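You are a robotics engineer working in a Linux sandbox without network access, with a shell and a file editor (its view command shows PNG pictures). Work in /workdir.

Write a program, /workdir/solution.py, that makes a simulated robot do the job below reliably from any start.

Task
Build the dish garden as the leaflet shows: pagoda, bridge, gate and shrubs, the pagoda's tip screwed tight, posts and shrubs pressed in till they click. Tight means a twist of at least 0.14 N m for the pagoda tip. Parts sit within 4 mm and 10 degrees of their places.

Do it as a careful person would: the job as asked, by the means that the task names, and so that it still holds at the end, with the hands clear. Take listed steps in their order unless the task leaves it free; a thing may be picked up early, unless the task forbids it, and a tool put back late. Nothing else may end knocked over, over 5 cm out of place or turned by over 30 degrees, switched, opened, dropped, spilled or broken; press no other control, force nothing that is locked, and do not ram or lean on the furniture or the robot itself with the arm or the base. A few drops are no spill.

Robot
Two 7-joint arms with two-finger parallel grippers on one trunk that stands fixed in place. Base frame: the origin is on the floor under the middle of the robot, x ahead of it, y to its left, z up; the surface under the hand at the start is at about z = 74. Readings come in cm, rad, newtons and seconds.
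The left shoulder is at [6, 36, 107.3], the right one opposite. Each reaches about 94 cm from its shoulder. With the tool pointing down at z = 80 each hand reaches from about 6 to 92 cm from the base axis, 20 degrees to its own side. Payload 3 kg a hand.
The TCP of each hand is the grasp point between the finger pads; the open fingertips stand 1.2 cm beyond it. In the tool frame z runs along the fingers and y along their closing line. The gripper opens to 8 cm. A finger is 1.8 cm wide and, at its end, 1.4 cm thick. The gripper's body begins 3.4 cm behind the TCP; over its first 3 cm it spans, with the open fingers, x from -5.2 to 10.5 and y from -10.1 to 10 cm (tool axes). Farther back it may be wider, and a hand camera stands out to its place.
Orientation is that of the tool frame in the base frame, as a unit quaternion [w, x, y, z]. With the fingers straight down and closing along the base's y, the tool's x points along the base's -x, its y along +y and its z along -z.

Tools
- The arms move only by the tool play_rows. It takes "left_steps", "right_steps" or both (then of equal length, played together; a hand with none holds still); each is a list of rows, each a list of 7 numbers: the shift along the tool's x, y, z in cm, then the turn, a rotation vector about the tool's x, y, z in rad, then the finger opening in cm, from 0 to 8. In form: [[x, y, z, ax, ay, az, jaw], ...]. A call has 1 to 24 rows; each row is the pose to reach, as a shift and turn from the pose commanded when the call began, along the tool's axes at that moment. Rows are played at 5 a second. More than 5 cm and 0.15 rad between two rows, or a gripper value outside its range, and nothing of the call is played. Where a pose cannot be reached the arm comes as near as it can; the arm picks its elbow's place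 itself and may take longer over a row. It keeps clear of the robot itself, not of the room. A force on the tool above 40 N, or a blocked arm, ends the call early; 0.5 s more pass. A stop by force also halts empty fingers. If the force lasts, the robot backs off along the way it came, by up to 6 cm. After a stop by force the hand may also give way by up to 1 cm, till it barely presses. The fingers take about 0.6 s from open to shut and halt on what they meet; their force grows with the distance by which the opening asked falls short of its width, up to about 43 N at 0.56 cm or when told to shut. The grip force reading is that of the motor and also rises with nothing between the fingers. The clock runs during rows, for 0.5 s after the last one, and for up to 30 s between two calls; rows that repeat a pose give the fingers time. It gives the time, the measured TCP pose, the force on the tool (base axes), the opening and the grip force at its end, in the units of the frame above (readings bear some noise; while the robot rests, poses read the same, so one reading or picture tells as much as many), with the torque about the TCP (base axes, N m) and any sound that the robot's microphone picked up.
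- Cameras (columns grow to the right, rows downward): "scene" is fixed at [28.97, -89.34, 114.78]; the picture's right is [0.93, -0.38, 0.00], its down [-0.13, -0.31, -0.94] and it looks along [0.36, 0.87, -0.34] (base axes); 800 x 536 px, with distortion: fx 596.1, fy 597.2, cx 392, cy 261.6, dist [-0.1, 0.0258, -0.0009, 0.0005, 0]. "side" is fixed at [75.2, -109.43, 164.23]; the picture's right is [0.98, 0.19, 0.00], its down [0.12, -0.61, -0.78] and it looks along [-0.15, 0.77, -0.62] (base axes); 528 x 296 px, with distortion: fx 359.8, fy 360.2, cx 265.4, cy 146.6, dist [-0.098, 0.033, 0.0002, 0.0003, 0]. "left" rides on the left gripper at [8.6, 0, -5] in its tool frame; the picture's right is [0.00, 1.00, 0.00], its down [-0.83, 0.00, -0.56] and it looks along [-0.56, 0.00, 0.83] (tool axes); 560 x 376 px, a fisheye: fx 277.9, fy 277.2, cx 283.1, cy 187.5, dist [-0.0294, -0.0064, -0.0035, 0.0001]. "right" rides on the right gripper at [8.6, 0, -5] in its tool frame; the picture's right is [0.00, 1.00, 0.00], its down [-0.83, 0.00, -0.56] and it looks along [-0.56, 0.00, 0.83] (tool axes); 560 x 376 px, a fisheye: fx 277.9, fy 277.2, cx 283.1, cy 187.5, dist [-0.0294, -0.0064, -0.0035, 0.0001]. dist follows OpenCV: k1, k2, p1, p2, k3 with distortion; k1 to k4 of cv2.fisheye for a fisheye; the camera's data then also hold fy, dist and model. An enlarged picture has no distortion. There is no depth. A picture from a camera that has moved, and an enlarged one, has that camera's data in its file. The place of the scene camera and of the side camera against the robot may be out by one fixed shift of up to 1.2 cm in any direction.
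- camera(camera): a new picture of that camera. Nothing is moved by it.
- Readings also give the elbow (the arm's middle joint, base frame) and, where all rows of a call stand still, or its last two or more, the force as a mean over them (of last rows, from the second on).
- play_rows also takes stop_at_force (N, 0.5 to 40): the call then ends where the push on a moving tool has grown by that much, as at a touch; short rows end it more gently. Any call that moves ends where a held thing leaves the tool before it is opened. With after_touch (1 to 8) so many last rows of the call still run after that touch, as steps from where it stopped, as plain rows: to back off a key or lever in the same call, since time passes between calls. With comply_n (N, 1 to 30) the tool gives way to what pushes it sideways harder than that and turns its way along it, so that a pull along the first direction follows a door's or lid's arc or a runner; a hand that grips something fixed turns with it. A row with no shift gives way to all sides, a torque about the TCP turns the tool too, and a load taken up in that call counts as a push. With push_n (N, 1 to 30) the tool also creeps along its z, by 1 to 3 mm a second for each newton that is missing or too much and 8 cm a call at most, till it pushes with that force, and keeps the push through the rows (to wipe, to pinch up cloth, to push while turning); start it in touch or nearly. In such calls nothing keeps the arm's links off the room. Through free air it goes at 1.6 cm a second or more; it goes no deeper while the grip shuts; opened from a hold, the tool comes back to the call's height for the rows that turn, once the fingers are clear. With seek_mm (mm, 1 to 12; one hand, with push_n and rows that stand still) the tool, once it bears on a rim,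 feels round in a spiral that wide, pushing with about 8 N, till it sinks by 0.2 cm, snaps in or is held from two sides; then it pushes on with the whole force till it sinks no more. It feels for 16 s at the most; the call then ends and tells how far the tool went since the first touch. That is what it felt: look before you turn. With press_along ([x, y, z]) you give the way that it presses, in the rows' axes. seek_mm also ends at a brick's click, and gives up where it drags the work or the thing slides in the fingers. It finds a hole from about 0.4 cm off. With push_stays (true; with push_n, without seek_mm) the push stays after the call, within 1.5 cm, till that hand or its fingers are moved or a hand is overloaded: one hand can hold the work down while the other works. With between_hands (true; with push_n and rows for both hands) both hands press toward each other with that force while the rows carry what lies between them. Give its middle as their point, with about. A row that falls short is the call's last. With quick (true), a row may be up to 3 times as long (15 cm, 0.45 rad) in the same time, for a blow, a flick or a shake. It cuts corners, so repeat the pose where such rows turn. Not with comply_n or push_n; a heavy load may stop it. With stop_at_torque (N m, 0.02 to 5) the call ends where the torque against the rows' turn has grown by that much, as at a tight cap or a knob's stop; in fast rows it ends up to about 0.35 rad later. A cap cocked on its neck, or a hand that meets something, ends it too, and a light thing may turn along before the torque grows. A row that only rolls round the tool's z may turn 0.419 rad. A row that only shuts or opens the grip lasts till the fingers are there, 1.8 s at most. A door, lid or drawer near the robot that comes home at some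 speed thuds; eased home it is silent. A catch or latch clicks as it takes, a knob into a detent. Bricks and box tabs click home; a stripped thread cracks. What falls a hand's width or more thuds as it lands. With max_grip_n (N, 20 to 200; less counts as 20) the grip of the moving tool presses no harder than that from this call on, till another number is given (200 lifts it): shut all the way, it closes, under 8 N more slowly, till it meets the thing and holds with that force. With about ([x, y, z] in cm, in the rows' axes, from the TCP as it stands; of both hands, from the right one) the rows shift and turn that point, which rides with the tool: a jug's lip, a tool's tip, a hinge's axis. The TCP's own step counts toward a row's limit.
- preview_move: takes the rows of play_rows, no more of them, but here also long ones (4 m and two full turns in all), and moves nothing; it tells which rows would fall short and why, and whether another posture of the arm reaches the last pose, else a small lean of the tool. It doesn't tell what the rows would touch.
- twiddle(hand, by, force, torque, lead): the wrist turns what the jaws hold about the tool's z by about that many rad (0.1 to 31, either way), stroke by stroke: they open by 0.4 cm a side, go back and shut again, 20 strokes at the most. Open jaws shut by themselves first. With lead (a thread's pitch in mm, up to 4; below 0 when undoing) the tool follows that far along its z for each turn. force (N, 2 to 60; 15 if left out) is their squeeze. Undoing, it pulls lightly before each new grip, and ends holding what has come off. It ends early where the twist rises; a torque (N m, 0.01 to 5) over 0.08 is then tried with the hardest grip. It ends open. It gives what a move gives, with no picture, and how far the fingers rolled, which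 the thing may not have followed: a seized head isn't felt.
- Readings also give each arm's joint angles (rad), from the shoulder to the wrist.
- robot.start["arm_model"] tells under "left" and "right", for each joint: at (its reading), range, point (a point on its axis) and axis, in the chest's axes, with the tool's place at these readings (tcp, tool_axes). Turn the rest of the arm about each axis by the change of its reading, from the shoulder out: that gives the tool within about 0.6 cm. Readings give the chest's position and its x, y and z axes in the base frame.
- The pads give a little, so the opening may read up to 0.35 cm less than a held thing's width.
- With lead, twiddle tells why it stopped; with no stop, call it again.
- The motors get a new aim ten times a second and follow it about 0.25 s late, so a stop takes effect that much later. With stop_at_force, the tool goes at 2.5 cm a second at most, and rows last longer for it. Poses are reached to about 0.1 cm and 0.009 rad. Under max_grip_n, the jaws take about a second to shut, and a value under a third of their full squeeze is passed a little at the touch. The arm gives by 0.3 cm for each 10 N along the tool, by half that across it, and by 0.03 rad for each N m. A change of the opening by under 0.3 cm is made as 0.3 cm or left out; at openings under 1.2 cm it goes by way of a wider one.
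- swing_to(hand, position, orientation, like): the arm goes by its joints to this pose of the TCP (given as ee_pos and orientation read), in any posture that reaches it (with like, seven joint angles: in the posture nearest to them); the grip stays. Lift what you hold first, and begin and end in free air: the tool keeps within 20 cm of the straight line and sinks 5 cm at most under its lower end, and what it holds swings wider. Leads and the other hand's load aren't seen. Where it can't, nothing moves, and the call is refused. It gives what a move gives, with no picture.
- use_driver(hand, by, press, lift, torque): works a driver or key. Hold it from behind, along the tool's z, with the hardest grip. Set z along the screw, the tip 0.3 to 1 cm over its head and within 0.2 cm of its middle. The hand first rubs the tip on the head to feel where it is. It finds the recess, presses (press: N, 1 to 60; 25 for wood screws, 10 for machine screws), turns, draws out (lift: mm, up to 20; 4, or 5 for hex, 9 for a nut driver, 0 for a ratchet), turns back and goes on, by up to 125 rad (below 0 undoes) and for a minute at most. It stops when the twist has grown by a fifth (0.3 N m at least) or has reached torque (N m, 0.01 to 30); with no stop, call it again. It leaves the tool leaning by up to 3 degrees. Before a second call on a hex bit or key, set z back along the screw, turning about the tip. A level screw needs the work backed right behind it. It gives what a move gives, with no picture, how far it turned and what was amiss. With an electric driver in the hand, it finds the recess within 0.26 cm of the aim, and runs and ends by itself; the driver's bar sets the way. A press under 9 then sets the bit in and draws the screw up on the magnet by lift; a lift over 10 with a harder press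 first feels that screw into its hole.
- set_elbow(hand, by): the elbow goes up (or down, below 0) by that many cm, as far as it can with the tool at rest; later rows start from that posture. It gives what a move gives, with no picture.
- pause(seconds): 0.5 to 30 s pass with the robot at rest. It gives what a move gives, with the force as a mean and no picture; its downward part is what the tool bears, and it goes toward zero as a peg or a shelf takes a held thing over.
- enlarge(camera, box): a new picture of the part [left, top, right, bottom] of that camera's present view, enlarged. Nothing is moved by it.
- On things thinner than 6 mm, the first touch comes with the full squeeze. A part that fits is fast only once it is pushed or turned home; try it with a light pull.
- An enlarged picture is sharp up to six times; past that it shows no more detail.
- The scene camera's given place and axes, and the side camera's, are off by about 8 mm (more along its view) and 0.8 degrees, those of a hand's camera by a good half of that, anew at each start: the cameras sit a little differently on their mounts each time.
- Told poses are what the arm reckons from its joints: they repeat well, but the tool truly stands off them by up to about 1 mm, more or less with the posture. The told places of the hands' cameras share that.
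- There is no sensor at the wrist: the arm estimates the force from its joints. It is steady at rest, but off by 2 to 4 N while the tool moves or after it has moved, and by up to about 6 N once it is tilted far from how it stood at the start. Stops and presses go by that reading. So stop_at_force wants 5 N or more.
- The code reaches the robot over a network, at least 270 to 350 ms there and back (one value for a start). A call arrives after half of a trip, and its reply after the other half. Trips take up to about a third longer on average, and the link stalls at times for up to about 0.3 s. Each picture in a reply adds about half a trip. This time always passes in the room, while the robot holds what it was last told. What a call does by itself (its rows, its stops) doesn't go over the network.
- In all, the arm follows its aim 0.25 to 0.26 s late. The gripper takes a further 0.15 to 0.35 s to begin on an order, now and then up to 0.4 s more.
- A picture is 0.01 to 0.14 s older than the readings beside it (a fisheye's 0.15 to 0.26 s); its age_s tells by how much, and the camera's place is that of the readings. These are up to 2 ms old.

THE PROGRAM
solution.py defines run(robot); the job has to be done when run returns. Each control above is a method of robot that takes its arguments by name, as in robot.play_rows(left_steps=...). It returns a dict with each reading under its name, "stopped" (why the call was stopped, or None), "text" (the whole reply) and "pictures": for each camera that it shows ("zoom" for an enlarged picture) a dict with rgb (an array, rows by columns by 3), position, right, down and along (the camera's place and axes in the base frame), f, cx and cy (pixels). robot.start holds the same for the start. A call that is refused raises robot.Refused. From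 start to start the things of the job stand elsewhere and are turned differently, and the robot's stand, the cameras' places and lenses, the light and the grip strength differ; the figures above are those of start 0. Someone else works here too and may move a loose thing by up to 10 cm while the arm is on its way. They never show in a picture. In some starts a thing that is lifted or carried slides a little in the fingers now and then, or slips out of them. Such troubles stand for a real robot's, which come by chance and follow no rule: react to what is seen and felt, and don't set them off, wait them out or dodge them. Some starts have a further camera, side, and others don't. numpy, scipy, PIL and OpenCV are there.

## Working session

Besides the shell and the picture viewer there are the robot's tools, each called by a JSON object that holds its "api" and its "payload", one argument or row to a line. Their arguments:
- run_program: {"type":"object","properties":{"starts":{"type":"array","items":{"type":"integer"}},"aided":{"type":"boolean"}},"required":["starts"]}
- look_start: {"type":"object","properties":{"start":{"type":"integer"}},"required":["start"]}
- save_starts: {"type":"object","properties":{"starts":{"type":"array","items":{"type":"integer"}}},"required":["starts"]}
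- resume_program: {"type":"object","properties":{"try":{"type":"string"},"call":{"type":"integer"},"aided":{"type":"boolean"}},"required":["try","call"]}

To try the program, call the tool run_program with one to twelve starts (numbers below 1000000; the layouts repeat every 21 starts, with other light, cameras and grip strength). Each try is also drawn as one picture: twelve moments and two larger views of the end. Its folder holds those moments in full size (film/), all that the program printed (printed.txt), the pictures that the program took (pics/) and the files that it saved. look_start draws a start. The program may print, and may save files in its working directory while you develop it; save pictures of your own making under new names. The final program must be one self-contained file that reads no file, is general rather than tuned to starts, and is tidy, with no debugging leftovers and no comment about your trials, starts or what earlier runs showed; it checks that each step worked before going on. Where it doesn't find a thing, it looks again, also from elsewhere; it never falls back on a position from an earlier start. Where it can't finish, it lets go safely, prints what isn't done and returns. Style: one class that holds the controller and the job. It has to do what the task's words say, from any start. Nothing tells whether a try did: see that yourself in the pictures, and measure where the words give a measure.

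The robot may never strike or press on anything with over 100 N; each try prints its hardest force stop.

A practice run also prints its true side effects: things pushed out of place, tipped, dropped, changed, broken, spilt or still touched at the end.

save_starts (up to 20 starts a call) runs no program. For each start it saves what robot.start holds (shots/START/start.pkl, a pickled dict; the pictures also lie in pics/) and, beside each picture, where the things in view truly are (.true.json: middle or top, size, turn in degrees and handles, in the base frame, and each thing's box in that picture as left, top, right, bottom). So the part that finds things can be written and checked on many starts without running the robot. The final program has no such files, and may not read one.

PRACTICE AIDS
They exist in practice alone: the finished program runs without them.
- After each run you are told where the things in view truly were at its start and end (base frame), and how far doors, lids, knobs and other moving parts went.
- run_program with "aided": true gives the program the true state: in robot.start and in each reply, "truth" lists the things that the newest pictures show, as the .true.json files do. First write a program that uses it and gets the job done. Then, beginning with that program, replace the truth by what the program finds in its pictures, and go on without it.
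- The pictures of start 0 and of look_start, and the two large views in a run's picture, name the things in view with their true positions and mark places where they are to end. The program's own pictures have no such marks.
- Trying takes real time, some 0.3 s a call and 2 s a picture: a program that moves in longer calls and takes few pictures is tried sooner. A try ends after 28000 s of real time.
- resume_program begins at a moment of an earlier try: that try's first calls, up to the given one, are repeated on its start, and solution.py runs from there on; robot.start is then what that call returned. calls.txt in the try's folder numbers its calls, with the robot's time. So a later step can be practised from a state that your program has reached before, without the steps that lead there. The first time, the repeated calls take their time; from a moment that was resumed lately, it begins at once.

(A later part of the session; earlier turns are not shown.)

{"api": "run_program", "payload": {
  "starts": [20,3,5,21,4,17,15,2,16,18],
  "aided": true
}}

```text
start 20: the program ran to its end; ended at 459 s after 156 calls; force stops 0; side effects: none; picture: runs/060_start20/film.png
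truly, at the start (base frame, cm): garden dish middle [71.6, 2.7, 82.4], turned -89.0 degrees; pagoda plinth middle [71.6, -27.2, 75.7], turned 100.0 degrees; large roof middle [48.9, -27.9, 75.0], turned -113.0 degrees; large storey middle [54.1, -20.3, 74.9], turned -113.0 degrees; medium roof middle [49.1, -11.1, 74.9], turned -126.0 degrees; small storey middle [92.0, -36.0, 74.8], turned -38.0 degrees; small roof middle [79.3, -35.6, 74.8], turned 74.0 degrees; bridge railing middle [64.3, 41.4, 78.0], turned -93.0 degrees; bridge railing middle [63.7, 30.5, 78.0], turned -93.0 degrees; bridge deck middle [50.6, 2.3, 75.2], turned -102.0 degrees; gate lintel middle [41.3, 7.2, 74.7], turned -42.0 degrees; pagoda tip middle [57.1, -7.9, 75.1], turned 110.0 degrees; gate post middle [57.2, 40.3, 79.2], turned 87.0 degrees; gate post middle [56.9, 34.3, 79.2], turned 87.0 degrees; green shrub middle [78.8, 38.8, 75.9], turned -76.0 degrees; red shrub middle [90.0, 31.0, 75.9], turned 0.0 degrees
truly, at the end (base frame, cm): garden dish middle [71.6, 2.7, 82.4], turned -89.0 degrees; pagoda plinth middle [76.2, -26.0, 75.7], turned 114.0 degrees; large roof middle [48.9, -27.9, 75.0], turned -113.0 degrees; large storey middle [54.1, -20.3, 74.9], turned -113.0 degrees; medium roof middle [49.1, -11.1, 74.9], turned -126.0 degrees; small storey middle [65.3, -42.0, 74.8], turned 90.0 degrees; small roof middle [79.2, -35.5, 74.8], turned 74.0 degrees; bridge railing middle [64.3, 41.4, 78.0], turned -93.0 degrees; bridge railing middle [63.7, 30.5, 78.0], turned -93.0 degrees; bridge deck middle [50.6, 2.3, 75.2], turned -102.0 degrees; gate lintel middle [53.1, 15.2, 74.7], turned -120.0 degrees; pagoda tip middle [57.1, -7.9, 75.1], turned 110.0 degrees; gate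 post middle [57.2, 40.3, 79.2], turned 87.0 degrees; gate post middle [56.9, 34.3, 79.2], turned 87.0 degrees; green shrub middle [78.8, 38.8, 75.9], turned -76.0 degrees; red shrub middle [90.0, 31.0, 75.9], turned 0.0 degrees
END fetched small storey
Trying again: the left hand did not get to its place.
END t 458.9 calls 156 real 704

start 3: the program ran to its end; ended at 406 s after 112 calls; force stops 0; side effects: none; picture: runs/060_start3/film.png
truly, at the start (base frame, cm): garden dish middle [60.0, 1.0, 82.4], turned 178.0 degrees; pagoda plinth middle [91.5, -28.4, 75.7], turned -115.0 degrees; large roof middle [82.7, -40.3, 75.0], turned -90.0 degrees; large storey middle [64.4, -14.4, 74.9], turned 123.0 degrees; medium roof middle [73.6, -25.5, 74.9], turned -20.0 degrees; small storey middle [65.7, -26.9, 74.8], turned -104.0 degrees; small roof middle [52.0, -19.4, 74.8], turned -61.0 degrees; bridge railing middle [76.4, 41.1, 78.0], turned -68.0 degrees; bridge railing middle [80.4, 30.9, 78.0], turned -68.0 degrees; bridge deck middle [53.9, -31.0, 75.2], turned 88.0 degrees; gate lintel middle [51.4, 24.6, 74.7], turned -126.0 degrees; pagoda tip middle [73.7, -13.7, 75.1], turned -178.0 degrees; gate post middle [70.4, 37.2, 79.2], turned 112.0 degrees; gate post middle [72.6, 31.6, 79.2], turned 112.0 degrees; green shrub middle [53.1, 37.4, 75.9], turned -67.0 degrees; red shrub middle [71.8, 24.3, 76.3], turned -81.0 degrees
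truly, at the end (base frame, cm): garden dish middle [60.0, 1.0, 82.4], turned 178.0 degrees; pagoda plinth middle [60.1, -44.9, 75.7], turned 61.0 degrees; large roof middle [82.7, -40.3, 75.0], turned -90.0 degrees; large storey middle [64.4, -14.4, 74.9], turned 123.0 degrees; medium roof middle [73.6, -25.5, 74.9], turned -20.0 degrees; small storey middle [65.7, -26.9, 74.8], turned -104.0 degrees; small roof middle [52.0, -19.4, 74.8], turned -61.0 degrees; bridge railing middle [76.4, 41.1, 78.0], turned -68.0 degrees; bridge railing middle [80.4, 30.9, 78.0], turned -68.0 degrees; bridge deck middle [53.9, -31.0, 75.2], turned 88.0 degrees; gate lintel middle [51.4, 24.6, 74.7], turned -126.0 degrees; pagoda tip middle [73.7, -13.7, 75.1], turned -178.0 degrees; gate post middle [70.4, 37.2, 79.2], turned 112.0 degrees; gate post middle [72.6, 31.6, 79.2], turned 112.0 degrees; green shrub middle [53.1, 37.4, 75.9], turned -67.0 degrees; red shrub middle [71.8, 24.3, 76.3], turned -81.0 degrees
Trying again: the right hand did not get to its place.
Trying again: the right hand did not get to its place.
Trying again: the right hand did not get to its place.
END fetched plinth
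Trying again: the left hand did not get to its place.
END t 405.8 calls 112 real 614

start 5: the program ran to its end; ended at 318 s after 133 calls; force stops 1, the hardest at 40 N; side effects: none; picture: runs/060_start5/film.png
truly, at the start (base frame, cm): garden dish middle [71.7, -9.9, 82.4], turned -88.0 degrees; pagoda plinth middle [51.3, -28.9, 75.7], turned 89.0 degrees; large roof middle [79.5, -59.3, 75.0], turned -92.0 degrees; large storey middle [91.0, -40.2, 74.9], turned -10.0 degrees; medium roof middle [72.2, -37.9, 74.9], turned -107.0 degrees; small storey middle [49.2, -44.0, 74.8], turned -23.0 degrees; small roof middle [70.0, -51.4, 74.8], turned 34.0 degrees; bridge railing middle [74.5, 28.0, 78.0], turned -90.0 degrees; bridge railing middle [74.5, 17.0, 78.0], turned -90.0 degrees; bridge deck middle [52.0, -16.6, 75.2], turned 66.0 degrees; gate lintel middle [47.7, 15.6, 74.7], turned -91.0 degrees; pagoda tip middle [48.2, 3.2, 75.1], turned 4.0 degrees; gate post middle [67.5, 26.5, 79.2], turned 90.0 degrees; gate post middle [67.5, 20.5, 79.2], turned 90.0 degrees; green shrub middle [71.9, 42.9, 75.9], turned -91.0 degrees; red shrub middle [81.0, 39.0, 75.9], turned 60.0 degrees
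truly, at the end (base frame, cm): garden dish middle [71.7, -9.9, 82.4], turned -88.0 degrees; pagoda plinth middle [51.3, -28.9, 75.7], turned 89.0 degrees; large roof middle [79.5, -59.3, 75.0], turned -92.0 degrees; large storey middle [59.0, -39.0, 74.9], turned 150.0 degrees; medium roof middle [72.2, -37.9, 74.9], turned -107.0 degrees; small storey middle [49.2, -44.0, 74.8], turned -23.0 degrees; small roof middle [70.0, -51.4, 74.8], turned 34.0 degrees; bridge railing middle [73.6, 27.8, 78.0], turned -92.0 degrees; bridge railing middle [73.1, 16.3, 78.0], turned -92.0 degrees; bridge deck middle [52.0, -16.6, 75.2], turned 66.0 degrees; gate lintel middle [47.7, 15.6, 74.7], turned -91.0 degrees; pagoda tip middle [48.2, 3.2, 75.1], turned 4.0 degrees; gate post middle [66.3, 26.5, 79.2], turned 88.0 degrees; gate post middle [66.1, 20.5, 79.2], turned 87.0 degrees; green shrub middle [71.9, 42.9, 75.9], turned -91.0 degrees; red shrub middle [81.0, 39.0, 75.9], turned 60.0 degrees
END fetched large storey
Trying again: the green shrub needs another grip.
Trying again: the green shrub needs another grip.
END fetched green shrub
END t 316.9 calls 133 real 460

start 21: the program ran to its end; ended at 496 s after 191 calls; force stops 0; side effects: none; picture: runs/060_start21/film.png
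truly, at the start (base frame, cm): garden dish middle [68.6, -2.3, 82.4], turned -91.0 degrees; pagoda plinth middle [64.4, -32.6, 75.7], turned 146.0 degrees; large roof middle [90.1, -35.1, 75.0], turned 176.0 degrees; large storey middle [75.7, -33.7, 74.9], turned -83.0 degrees; medium roof middle [45.0, -28.3, 74.9], turned -12.0 degrees; small storey middle [40.7, -6.8, 74.8], turned -167.0 degrees; small roof middle [69.0, -45.3, 74.8], turned -165.0 degrees; bridge railing middle [67.4, 39.1, 78.0], turned -97.0 degrees; bridge railing middle [66.0, 28.2, 78.0], turned -97.0 degrees; bridge deck middle [47.7, -20.8, 75.2], turned 177.0 degrees; gate lintel middle [49.7, -0.1, 74.7], turned 164.0 degrees; pagoda tip middle [72.2, -23.3, 75.1], turned 1.0 degrees; gate post middle [60.3, 38.5, 79.2], turned 83.0 degrees; gate post middle [59.5, 32.5, 79.2], turned 83.0 degrees; green shrub middle [90.1, 25.0, 75.9], turned 106.0 degrees; red shrub middle [56.6, 41.1, 76.3], turned -148.0 degrees
truly, at the end (base frame, cm): garden dish middle [68.6, -2.3, 82.4], turned -91.0 degrees; pagoda plinth middle [64.4, -32.6, 75.7], turned 146.0 degrees; large roof middle [41.0, -45.1, 75.1], turned 0.0 degrees; large storey middle [84.9, -33.5, 74.9], turned -83.0 degrees; medium roof middle [45.0, -28.3, 74.9], turned -12.0 degrees; small storey middle [40.7, -6.8, 74.8], turned -167.0 degrees; small roof middle [69.0, -45.3, 74.8], turned -165.0 degrees; bridge railing middle [67.4, 39.1, 78.0], turned -97.0 degrees; bridge railing middle [66.0, 28.2, 78.0], turned -97.0 degrees; bridge deck middle [47.7, -20.8, 75.2], turned 177.0 degrees; gate lintel middle [49.9, 0.0, 74.7], turned 89.0 degrees; pagoda tip middle [72.2, -23.3, 75.1], turned 1.0 degrees; gate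 post middle [60.3, 38.5, 79.2], turned 83.0 degrees; gate post middle [59.5, 32.5, 79.2], turned 83.0 degrees; green shrub middle [90.1, 25.0, 75.9], turned 106.0 degrees; red shrub middle [56.6, 41.1, 76.3], turned -148.0 degrees
END fetched large roof
Trying again: the left hand did not get to its place.
END t 496.0 calls 191 real 711

start 4: the program ran to its end; ended at 158 s after 75 calls; force stops 0; side effects: none; picture: runs/060_start4/film.png
truly, at the start (base frame, cm): garden dish middle [68.5, 3.6, 82.4], turned -83.0 degrees; pagoda plinth middle [52.6, -37.5, 75.7], turned -32.0 degrees; large roof middle [78.6, -25.3, 75.0], turned 115.0 degrees; large storey middle [51.8, -23.1, 74.9], turned -42.0 degrees; medium roof middle [67.8, -29.5, 74.9], turned -96.0 degrees; small storey middle [57.6, -20.9, 74.8], turned 0.0 degrees; small roof middle [72.3, -37.7, 74.8], turned 148.0 degrees; bridge railing middle [71.9, 41.1, 78.0], turned -81.0 degrees; bridge railing middle [73.5, 30.2, 78.0], turned -81.0 degrees; bridge deck middle [49.3, -9.1, 75.2], turned -83.0 degrees; gate lintel middle [42.7, 3.5, 74.7], turned 3.0 degrees; pagoda tip middle [91.0, -26.9, 75.1], turned -90.0 degrees; gate post middle [65.2, 38.6, 79.2], turned 99.0 degrees; gate post middle [66.1, 32.6, 79.2], turned 99.0 degrees; green shrub middle [48.5, 23.2, 75.9], turned 165.0 degrees; red shrub middle [94.3, 29.2, 75.9], turned -16.0 degrees
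truly, at the end (base frame, cm): garden dish middle [68.5, 3.6, 82.4], turned -83.0 degrees; pagoda plinth middle [52.6, -37.5, 75.7], turned -32.0 degrees; large roof middle [78.6, -25.3, 75.0], turned 115.0 degrees; large storey middle [51.8, -23.1, 74.9], turned -42.0 degrees; medium roof middle [67.8, -29.5, 74.9], turned -96.0 degrees; small storey middle [57.6, -20.9, 74.8], turned 0.0 degrees; small roof middle [72.3, -37.7, 74.8], turned 148.0 degrees; bridge railing middle [71.9, 41.1, 78.0], turned -81.0 degrees; bridge railing middle [73.5, 30.2, 78.0], turned -81.0 degrees; bridge deck middle [49.3, -9.1, 75.2], turned -83.0 degrees; gate lintel middle [42.7, 3.5, 74.7], turned 3.0 degrees; pagoda tip middle [91.0, -26.9, 75.1], turned -90.0 degrees; gate post middle [65.2, 38.6, 79.2], turned 99.0 degrees; gate post middle [66.1, 32.6, 79.2], turned 99.0 degrees; green shrub middle [48.5, 23.2, 75.9], turned 165.0 degrees; red shrub middle [94.3, 29.2, 75.9], turned -16.0 degrees
Trying again: the left hand did not get to its place.
END t 158.0 calls 75 real 274

start 17: the program ran to its end; ended at 161 s after 73 calls; force stops 0; side effects: none; picture: runs/060_start17/film.png
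truly, at the start (base frame, cm): garden dish middle [70.7, -12.0, 82.4], turned -91.0 degrees; pagoda plinth middle [71.0, -36.5, 75.7], turned 32.0 degrees; large roof middle [75.1, -47.9, 75.0], turned 31.0 degrees; large storey middle [61.2, -44.6, 74.9], turned 27.0 degrees; medium roof middle [44.9, -22.1, 74.9], turned -166.0 degrees; small storey middle [57.9, -52.3, 74.8], turned -16.0 degrees; small roof middle [62.1, -31.5, 74.8], turned -5.0 degrees; bridge railing middle [70.9, 24.4, 78.0], turned -83.0 degrees; bridge railing middle [72.2, 13.5, 78.0], turned -83.0 degrees; bridge deck middle [50.8, 12.8, 75.2], turned 100.0 degrees; gate lintel middle [51.8, -10.0, 74.7], turned -38.0 degrees; pagoda tip middle [88.6, -36.1, 75.1], turned -106.0 degrees; gate post middle [64.1, 22.1, 79.2], turned 97.0 degrees; gate post middle [64.8, 16.1, 79.2], turned 97.0 degrees; green shrub middle [91.1, 32.3, 75.9], turned -27.0 degrees; red shrub middle [45.9, 26.1, 75.9], turned 97.0 degrees
truly, at the end (base frame, cm): garden dish middle [70.7, -12.0, 82.4], turned -91.0 degrees; pagoda plinth middle [71.0, -36.5, 75.7], turned 32.0 degrees; large roof middle [75.1, -47.9, 75.0], turned 31.0 degrees; large storey middle [61.2, -44.6, 74.9], turned 27.0 degrees; medium roof middle [44.9, -22.1, 74.9], turned -166.0 degrees; small storey middle [57.9, -52.3, 74.8], turned -16.0 degrees; small roof middle [62.1, -31.5, 74.8], turned -5.0 degrees; bridge railing middle [70.9, 24.4, 78.0], turned -83.0 degrees; bridge railing middle [72.2, 13.5, 78.0], turned -83.0 degrees; bridge deck middle [50.8, 12.8, 75.2], turned 100.0 degrees; gate lintel middle [51.8, -10.0, 74.7], turned -38.0 degrees; pagoda tip middle [88.6, -36.1, 75.1], turned -106.0 degrees; gate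 post middle [64.1, 22.1, 79.2], turned 97.0 degrees; gate post middle [64.8, 16.1, 79.2], turned 97.0 degrees; green shrub middle [91.1, 32.3, 75.9], turned -27.0 degrees; red shrub middle [45.9, 26.1, 75.9], turned 97.0 degrees
Trying again: the left hand did not get to its place.
END t 161.1 calls 73 real 279

start 15: the program ran to its end; ended at 484 s after 174 calls; force stops 0; side effects: garden lintel is still touched; picture: runs/060_start15/film.png
truly, at the start (base frame, cm): garden dish middle [72.6, -5.4, 82.4], turned -94.0 degrees; pagoda plinth middle [76.0, -43.7, 75.7], turned -91.0 degrees; large roof middle [46.3, -31.4, 75.0], turned -153.0 degrees; large storey middle [54.3, -38.6, 74.9], turned -58.0 degrees; medium roof middle [78.0, -33.6, 74.9], turned 89.0 degrees; small storey middle [57.5, -44.1, 74.8], turned 68.0 degrees; small roof middle [86.0, -36.8, 74.8], turned 148.0 degrees; bridge railing middle [74.5, 28.0, 78.0], turned -90.0 degrees; bridge railing middle [74.5, 17.0, 78.0], turned -90.0 degrees; bridge deck middle [50.1, 10.6, 75.2], turned 168.0 degrees; gate lintel middle [55.0, 21.1, 74.7], turned -132.0 degrees; pagoda tip middle [65.7, -27.6, 75.1], turned 89.0 degrees; gate post middle [67.5, 26.5, 79.2], turned 90.0 degrees; gate post middle [67.5, 20.5, 79.2], turned 90.0 degrees; green shrub middle [92.9, 32.7, 75.9], turned 15.0 degrees; red shrub middle [59.3, 30.6, 75.9], turned 48.0 degrees
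truly, at the end (base frame, cm): garden dish middle [72.6, -5.4, 82.4], turned -94.0 degrees; pagoda plinth middle [84.4, -44.0, 75.7], turned -91.0 degrees; large roof middle [46.3, -31.4, 75.0], turned -153.0 degrees; large storey middle [54.3, -38.6, 74.9], turned -58.0 degrees; medium roof middle [81.4, -32.3, 74.9], turned 133.0 degrees; small storey middle [57.5, -44.1, 74.8], turned 68.0 degrees; small roof middle [93.0, -36.1, 74.8], turned 166.0 degrees; bridge railing middle [74.5, 28.0, 78.0], turned -90.0 degrees; bridge railing middle [74.5, 17.0, 78.0], turned -90.0 degrees; bridge deck middle [50.1, 10.6, 75.2], turned 168.0 degrees; gate lintel middle [51.9, -28.0, 104.2], turned 90.0 degrees; pagoda tip middle [65.7, -27.6, 75.1], turned 89.0 degrees; gate post middle [67.5, 26.5, 79.2], turned 90.0 degrees; gate post middle [67.5, 20.5, 79.2], turned 90.0 degrees; green shrub middle [92.9, 32.7, 75.9], turned 15.0 degrees; red shrub middle [59.3, 30.6, 75.9], turned 48.0 degrees
Trying again: the right hand did not get to its place.
Trying again: the small roof was not caught.
Trying again: the right hand did not get to its place.
Trying again: the right hand did not get to its place.
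Trying again: the right hand did not get to its place.
Trying again: the right hand did not get to its place.
Trace debug abort at small roof
END t 484.3 calls 174 real 773

start 2: the program ran to its end; ended at 644 s after 268 calls; force stops 0; side effects: none; picture: runs/060_start2/film.png
truly, at the start (base frame, cm): garden dish middle [71.0, 2.0, 82.4], turned -90.0 degrees; pagoda plinth middle [76.1, -21.5, 75.7], turned -169.0 degrees; large roof middle [40.0, -13.3, 75.0], turned -158.0 degrees; large storey middle [56.2, -19.8, 74.9], turned -44.0 degrees; medium roof middle [51.1, -5.9, 74.9], turned -145.0 degrees; small storey middle [69.8, -30.4, 74.8], turned 38.0 degrees; small roof middle [87.6, -31.2, 74.8], turned -106.0 degrees; bridge railing middle [74.5, 38.0, 78.0], turned -90.0 degrees; bridge railing middle [74.5, 27.0, 78.0], turned -90.0 degrees; bridge deck middle [56.5, 32.8, 75.2], turned 74.0 degrees; gate lintel middle [51.5, 15.2, 74.7], turned -8.0 degrees; pagoda tip middle [65.7, -16.4, 75.1], turned -164.0 degrees; gate post middle [67.5, 36.5, 79.2], turned 90.0 degrees; gate post middle [67.5, 30.5, 79.2], turned 90.0 degrees; green shrub middle [66.6, 50.2, 75.9], turned -24.0 degrees; red shrub middle [89.5, 28.6, 75.9], turned 172.0 degrees
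truly, at the end (base frame, cm): garden dish middle [71.0, 2.0, 82.4], turned -90.0 degrees; pagoda plinth middle [77.2, -21.6, 75.7], turned -167.0 degrees; large roof middle [40.0, -13.3, 75.0], turned -158.0 degrees; large storey middle [56.2, -19.8, 74.9], turned -44.0 degrees; medium roof middle [51.1, -5.9, 74.9], turned -145.0 degrees; small storey middle [69.8, -30.4, 74.8], turned 38.0 degrees; small roof middle [55.9, -35.9, 74.8], turned 90.0 degrees; bridge railing middle [74.5, 38.0, 78.0], turned -90.0 degrees; bridge railing middle [74.5, 27.0, 78.0], turned -90.0 degrees; bridge deck middle [56.5, 32.8, 75.2], turned 74.0 degrees; gate lintel middle [46.9, 12.2, 74.7], turned -118.0 degrees; pagoda tip middle [65.7, -16.4, 75.1], turned -164.0 degrees; gate post middle [67.5, 36.5, 79.2], turned 90.0 degrees; gate post middle [67.5, 30.5, 79.2], turned 90.0 degrees; green shrub middle [66.6, 50.2, 75.9], turned -24.0 degrees; red shrub middle [89.5, 28.6, 75.9], turned 172.0 degrees
Trying again: the small roof was not caught.
Trying again: the small roof was not caught.
END fetched small roof
Trying again: the left hand did not get to its place.
END t 644.2 calls 268 real 936

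start 16: the program ran to its end; ended at 205 s after 78 calls; force stops 0; side effects: none; picture: runs/060_start16/film.png
truly, at the start (base frame, cm): garden dish middle [72.2, 7.8, 82.4], turned -87.0 degrees; pagoda plinth middle [67.8, -23.4, 75.7], turned -118.0 degrees; large roof middle [84.1, -24.0, 75.0], turned 179.0 degrees; large storey middle [54.0, -23.0, 74.9], turned -32.0 degrees; medium roof middle [59.5, -15.0, 74.9], turned -175.0 degrees; small storey middle [64.6, -38.7, 74.8], turned -155.0 degrees; small roof middle [67.3, -16.2, 74.8], turned -79.0 degrees; bridge railing middle [75.2, 45.3, 78.0], turned -90.0 degrees; bridge railing middle [75.3, 34.3, 78.0], turned -90.0 degrees; bridge deck middle [45.5, 7.6, 75.2], turned -104.0 degrees; gate lintel middle [50.1, 31.5, 74.7], turned -40.0 degrees; pagoda tip middle [79.7, -12.4, 75.1], turned 120.0 degrees; gate post middle [68.3, 43.8, 79.2], turned 90.0 degrees; gate post middle [68.3, 37.8, 79.2], turned 90.0 degrees; green shrub middle [94.6, 33.5, 75.9], turned 26.0 degrees; red shrub middle [58.9, 53.3, 75.9], turned -150.0 degrees
truly, at the end (base frame, cm): garden dish middle [72.2, 7.8, 82.4], turned -87.0 degrees; pagoda plinth middle [67.8, -23.4, 75.7], turned -118.0 degrees; large roof middle [84.1, -24.0, 75.0], turned 179.0 degrees; large storey middle [54.0, -23.0, 74.9], turned -32.0 degrees; medium roof middle [59.5, -15.0, 74.9], turned -175.0 degrees; small storey middle [64.6, -38.7, 74.8], turned -155.0 degrees; small roof middle [67.3, -16.2, 74.8], turned -79.0 degrees; bridge railing middle [75.2, 45.3, 78.0], turned -90.0 degrees; bridge railing middle [75.3, 34.3, 78.0], turned -90.0 degrees; bridge deck middle [45.5, 7.6, 75.2], turned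 -104.0 degrees; gate lintel middle [50.1, 31.5, 74.7], turned -40.0 degrees; pagoda tip middle [79.7, -12.4, 75.1], turned 120.0 degrees; gate post middle [68.3, 43.8, 79.2], turned 90.0 degrees; gate post middle [68.3, 37.8, 79.2], turned 90.0 degrees; green shrub middle [94.6, 33.5, 75.9], turned 26.0 degrees; red shrub middle [58.9, 53.3, 75.9], turned -150.0 degrees
Trying again: the right hand did not get to its place.
Trying again: the left hand did not get to its place.
END t 204.3 calls 78 real 347

start 18: the program ran to its end; ended at 212 s after 92 calls; force stops 0; side effects: none; picture: runs/060_start18/film.png
truly, at the start (base frame, cm): garden dish middle [71.4, 4.0, 82.4], turned -88.0 degrees; pagoda plinth middle [74.6, -43.6, 75.7], turned -97.0 degrees; large roof middle [83.7, -28.1, 75.0], turned 173.0 degrees; large storey middle [62.0, -15.9, 74.9], turned -101.0 degrees; medium roof middle [69.7, -30.7, 74.9], turned -11.0 degrees; small storey middle [44.5, -13.6, 74.8], turned -23.0 degrees; small roof middle [61.5, -23.3, 74.8], turned 155.0 degrees; bridge railing middle [74.5, 38.0, 78.0], turned -90.0 degrees; bridge railing middle [74.5, 27.0, 78.0], turned -90.0 degrees; bridge deck middle [52.5, 1.9, 75.2], turned 180.0 degrees; gate lintel middle [89.5, 31.9, 74.7], turned -163.0 degrees; pagoda tip middle [75.9, -20.7, 75.1], turned -30.0 degrees; gate post middle [67.5, 36.5, 79.2], turned 90.0 degrees; gate post middle [67.5, 30.5, 79.2], turned 90.0 degrees; green shrub middle [91.6, 44.1, 75.9], turned -12.0 degrees; red shrub middle [55.5, 44.0, 75.9], turned -64.0 degrees
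truly, at the end (base frame, cm): garden dish middle [71.4, 4.0, 82.4], turned -88.0 degrees; pagoda plinth middle [74.6, -43.6, 75.7], turned -97.0 degrees; large roof middle [83.7, -28.1, 75.0], turned 173.0 degrees; large storey middle [62.0, -15.9, 74.9], turned -101.0 degrees; medium roof middle [69.7, -30.7, 74.9], turned -11.0 degrees; small storey middle [44.5, -13.6, 74.8], turned -23.0 degrees; small roof middle [61.5, -23.3, 74.8], turned 155.0 degrees; bridge railing middle [74.5, 38.0, 78.0], turned -90.0 degrees; bridge railing middle [74.5, 27.0, 78.0], turned -90.0 degrees; bridge deck middle [52.5, 1.9, 75.2], turned 180.0 degrees; gate lintel middle [89.5, 31.9, 74.7], turned -163.0 degrees; pagoda tip middle [75.9, -20.7, 75.1], turned -30.0 degrees; gate post middle [67.5, 36.5, 79.2], turned 90.0 degrees; gate post middle [67.5, 30.5, 79.2], turned 90.0 degrees; green shrub middle [91.6, 44.1, 75.9], turned -12.0 degrees; red shrub middle [55.5, 44.0, 75.9], turned -64.0 degrees
Trying again: the right hand did not get to its place.
Trying again: the left hand did not get to its place.
END t 211.9 calls 92 real 375
```

```bash
cd /workdir && ls && ls runs | tail -15 && wc -l p*.py solution.py old/c13/solution_final_057.py
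```

```text
ba.py
ba2.py
build.py
dev.py
dishviews.pkl
e1.py
e10.py
e11.py
e12.py
e2.py
e3.py
e4.py
e5.py
e6.py
e7.py
e8.py
e9.py
eye0.pkl
fake.py
lg.sh
lib0.py
log.txt
m1.py
m2.py
m3.py
m4.py
mkmid.py
mkres.py
mont.py
o1.txt
o2.txt
off.py
old
ortho.py
p1_geometry.py
p2_shapes.py
p3_vision.py
p4_arm.py
p5_kinds.py
p6_finder.py
p7_job.py
pics
pr.sh
runs
shots
sk.py
solution.py
start0
sub.py
t1.py
t10.py
t11.py
t12.py
t13.py
t14.py
t15.py
t16.py
t17.py
t18.py
t19.py
t2.py
t20.py
t21.py
t22.py
t23.py
t24.py
t25.py
t26.py
t27.py
t28.py
t3.py
t30.py
t31.py
t32.py
t33.py
t34.py
t35.py
t36.py
t37.py
t38.py
t39.py
t4.py
t41.py
t42.py
t43.py
t44.py
t45.py
t46.py
t47.py
t48.py
t49.py
t5.py
t50.py
t51.py
t52.py
t53.py
t54.py
t55.py
t56.py
t57.py
t58.py
t59.py
t6.py
t60.py
t61.py
t62.py
t63.py
t64.py
t65.py
t66.py
t67.py
t68.py
t69.py
t7.py
t70.py
t8.py
t9.py
t_clear.py
text.txt
tr.py
tx.sh
v
why.py
x_a.py
x_b.py
x_const.py
x_core.py
x_drop.py
x_far.py
x_g.py
x_h.py
x_kin.py
x_log.py
x_res.py
x_survey.py
zk.py
057_start212
057_start213
057_start214
057_start215
059_start210
060_start15
060_start16
060_start17
060_start18
060_start2
060_start20
060_start21
060_start3
060_start4
060_start5
   103 p1_geometry.py
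   155 p2_shapes.py
   238 p3_vision.py
   181 p4_arm.py
   265 p5_kinds.py
   244 p6_finder.py
  1106 p7_job.py
  2433 solution.py
  2240 old/c13/solution_final_057.py
  6965 total
```

```bash
cd /workdir && cat x_far.py && cat lg.sh tx.sh && for f in p5*.py p7*.py; do diff old/c13/$f $f; done
```

```text
class Dropper(Logged):
    """Pushes far parts out of reach and then fetches them."""
    def build(g):
        g.survey();g.recover(g.steps[0])
        dist=lambda t:min(np.linalg.norm(centre(t.kind,t.T)-h.arm.shoulder) for h in g.hands)
        far=[t for t in g.things[:-1] if t.T is not None and dist(t)>84 and abs(t.T[1,3]-g.leaflet[1,3])>24]
        far=[max(s,key=dist) for s in ([t for t in far if t.T[1,3]<0],[t for t in far if t.T[1,3]>0]) if s]
        for th in far:
            if not g.attempt(g.shove,th): continue
            step=next(s for s in g.steps if s.name==th.name);g.steps[12].thing=next((t for t in g.loose(th.name) if t is not th),None)
            for _ in range(14):
                g.attempt(g.advance,step)
                if any(h.load is th for h in g.hands): print('END fetched',th.name);break
            else: print('END failed',th.name)
            g.steps[12].thing=None;g.attempt(g.put_down)
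    def shove(g,th):
        hand=g.hands[int(th.T[1,3]<0)];c=carry(th.T,th.kind.core.mean(0));u=unit((c-hand.arm.shoulder)*[1,1,0])
        P=tool_at(np.r_[(c-u*(th.kind.radius+2.5))[:2],76.2],np.degrees(np.arctan2(u[1],u[0]))+180,-50)
        g.make_room(hand,P);g.travel(hand,moved(P,Z*5),line(moved(P,Z*5),P),1.0);g.approach(hand,P)
        rows=[moved(P,u*d) for d in np.arange(.5,25,.5)];rows=[T for T,ok in zip(rows,within_reach(hand.arm,np.array([moved(T,u*.15) for T in rows]))) if ok]
        if rows: g.play(hand,rows,stop_at_force=14)
        g.go(hand,moved(hand.T,Z*3-u*3),1.);g.back_off(hand)
        th.last,th.T,th.sure,g.searched=c+u*6,None,0.,False;print('SHOVED',th.name)
#!/bin/bash
# lg.sh RUN from to [filter-out]
grep -v "ident #" runs/$1/log.txt | sed 's/np.float64//g; s/  */ /g; s/\[ /[/g; s/ \]/]/g; s/\([[ -]\)0\.\([0-9]\)/\1.\2/g' | sed -n "/$2/,/$3/p" | grep -vE "${4:-^XXX}" | cut -c1-150 | head -${5:-60}
#!/bin/bash
# tx.sh RUN from to hand : one line per call
awk -v a=$2 -v b=$3 -v h=$4 '/^#/{n=substr($1,2)+0;p=(n>=a&&n<=b); if(p) printf "\n%s",$0; next} p&&($1==h"_ee_pos:"||$1==h"_force:"||$1==h"_gripper_width:"){ $1="";printf "%s",$0} p&&/stopped|heard/{printf " | %s",substr($0,1,70)}' runs/$1/text.txt | sed 's/play_rows//; s/stop_at_force/saf/' | cut -c1-190; echo
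86c86
<                     + [box(42.2, 10, 0, 12, y=13), box(300, 10, 0, 80, y=24)], 1, step=0.8)
---
>                     + [box(42.2, 10, 0, 12, y=13), box(300, 10, 0, 80, y=26)], 1, step=0.8)
242a243,257
> 
> 
> def end_grips():
>     """The grips that hold the lintel by either end, so that it lengthens the fingers."""
>     poses = [(ON_SIDE @ turn(Z, a), Z * 4.2 + X * 0.7) for a in (0, 180)]
>     return [grip for T, point in poses for grip in grips_across(KINDS["lintel"], T, -9.0, Y, 2.0, point, 0.0)]
> 
> 
> def hooking(kind, T, way, slope, depth):
>     """The pose of the lintel as it slopes down behind a part at T, by that share of its height, to pull it along the way."""
>     levels = carry(T, kind.hull)[:, 2]
>     end = *carry(T, kind.core.mean(0))[:2], levels.max() - depth * np.ptp(levels)
>     lintel = flat(*end, np.degrees(np.arctan2(way[1], way[0]))) @ turn(Y, -slope) @ shift(5.2)
>     poses = [moved(lintel, -unit(way) * by) for by in np.arange(0, 12, 0.2)]
>     return poses[np.argmax(clearance(poses, KINDS["lintel"].boxes, boxes_at(T, kind.boxes)) > 0.4)]
30c30
<         self.surveyed, self.searched, self.shunned = False, False, []
---
>         self.surveyed, self.searched, self.shunned, self.errand = False, False, [], None
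622c622,623
<         taker, takes, pairs = self.other(hand), firm_grips(thing.kind, UPRIGHT, -9.0), []
---
>         taker, pairs = self.other(hand), []
>         takes = end_grips() if step is self.errand else firm_grips(thing.kind, UPRIGHT, -9.0)
668a670,683
>     def plan_rake(self, thing):
>         """Plans for an errand in which the lintel, held by its end, is to pull a far part nearer."""
>         hand, grips, lintel = self.hands[int(thing.T[1, 3] < 0)], end_grips(), self.things[-1]
>         home = (hand.arm.shoulder - centre(thing.kind, thing.T)) * [1, 1, 0]
>         ways = [(way, score) for way, score in self.drag_ways(thing) if angle(way, home) < 45 and 4 < way @ unit(way) < 13]
>         for (way, score), slope, depth in itertools.product(sorted(ways, key=lambda w: w[1])[:15], (28, 40), (0.35, 0.65)):
>             stroke = [moved(hooking(thing.kind, thing.T, way, slope, depth), way * share) for share in (0, 0.5, 1)]
>             cost = self.rate(hand, [Q @ grip.pose for Q in stroke for grip in grips], 2.0, lintel, 4).reshape(3, -1).max(0)
>             touches = clearance(stroke, lintel.kind.boxes, self.obstacles(thing, lintel)).min() < 0.15
>             errand = altered(self.steps[-1], seat=inv(self.dish) @ stroke[0], entry=2.5, tried_seat=True,
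>                              part=thing, found=thing.T, way=way)
>             yield SimpleNamespace(cost=26 - 8 * thing.fumbles + score - 4 * depth + 5 * touches + cost.min(),
>                                   then="rake", errand=errand)
> 
711a727
>             plans += self.plan_rake(thing) if centre(thing.kind, thing.T)[0] > 88 and thing.name != "lintel" else []
768,769c784
<         thing.T, thing.fell, thing.fumbles = moved(thing.T, (hand.T - start)[:3, 3] * [1, 1, 0]), True, 0
<         thing.drags.append(way)
---
>         self.note_slide(thing, thing.T, hand.T - start, way)
773a789,807
>     def rake(self, hand, errand, P):
>         """Put the lintel's end down behind the errand's part and pull; then pass it back, so that it can be laid flat."""
>         above, thing, lintel = moved(P, Z * 4), errand.part, hand.load
>         self.travel(hand, above, line(above, P))
>         self.errand, self.searched = None, False
>         self.approach(hand, P)
>         self.go(hand, moved(hand.T, errand.way), 0.4, stop_at_force=14)
>         self.note_slide(thing, errand.found, hand.T - P, errand.way)
>         thing.last, thing.sure = centre(thing.kind, thing.T), 0.0
>         self.back_off(hand)
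>         plan = cheapest(self.plan_hand_over(lintel, self.steps[-1], *self.starts(lintel)[0]))
>         if np.isfinite(plan.cost):
>             self.make_room(hand, plan.T)
>             self.hand_over(hand, plan.T, plan.take)
> 
>     def note_slide(self, thing, start, motion, way):
>         thing.T, thing.fell, thing.fumbles = moved(start, motion[:3, 3] * [1, 1, 0]), True, 0
>         thing.drags.append(way)
> 
998c1032
<         held = [hand.load for hand in self.hands if hand.load]
---
>         step, held = self.errand or step, [hand.load for hand in self.hands if hand.load]
1013c1047
<             self.surveyed, self.searched = bool(plans), False
---
>             self.surveyed, self.searched, self.errand = bool(plans), False, None
1016a1051,1053
>         if plan.then == "rake":
>             self.errand = plan.errand
>             return
1028c1065
<             self.seat(hand, step, plan.T)
---
>             (self.rake if step is self.errand else self.seat)(hand, step, plan.T)
```

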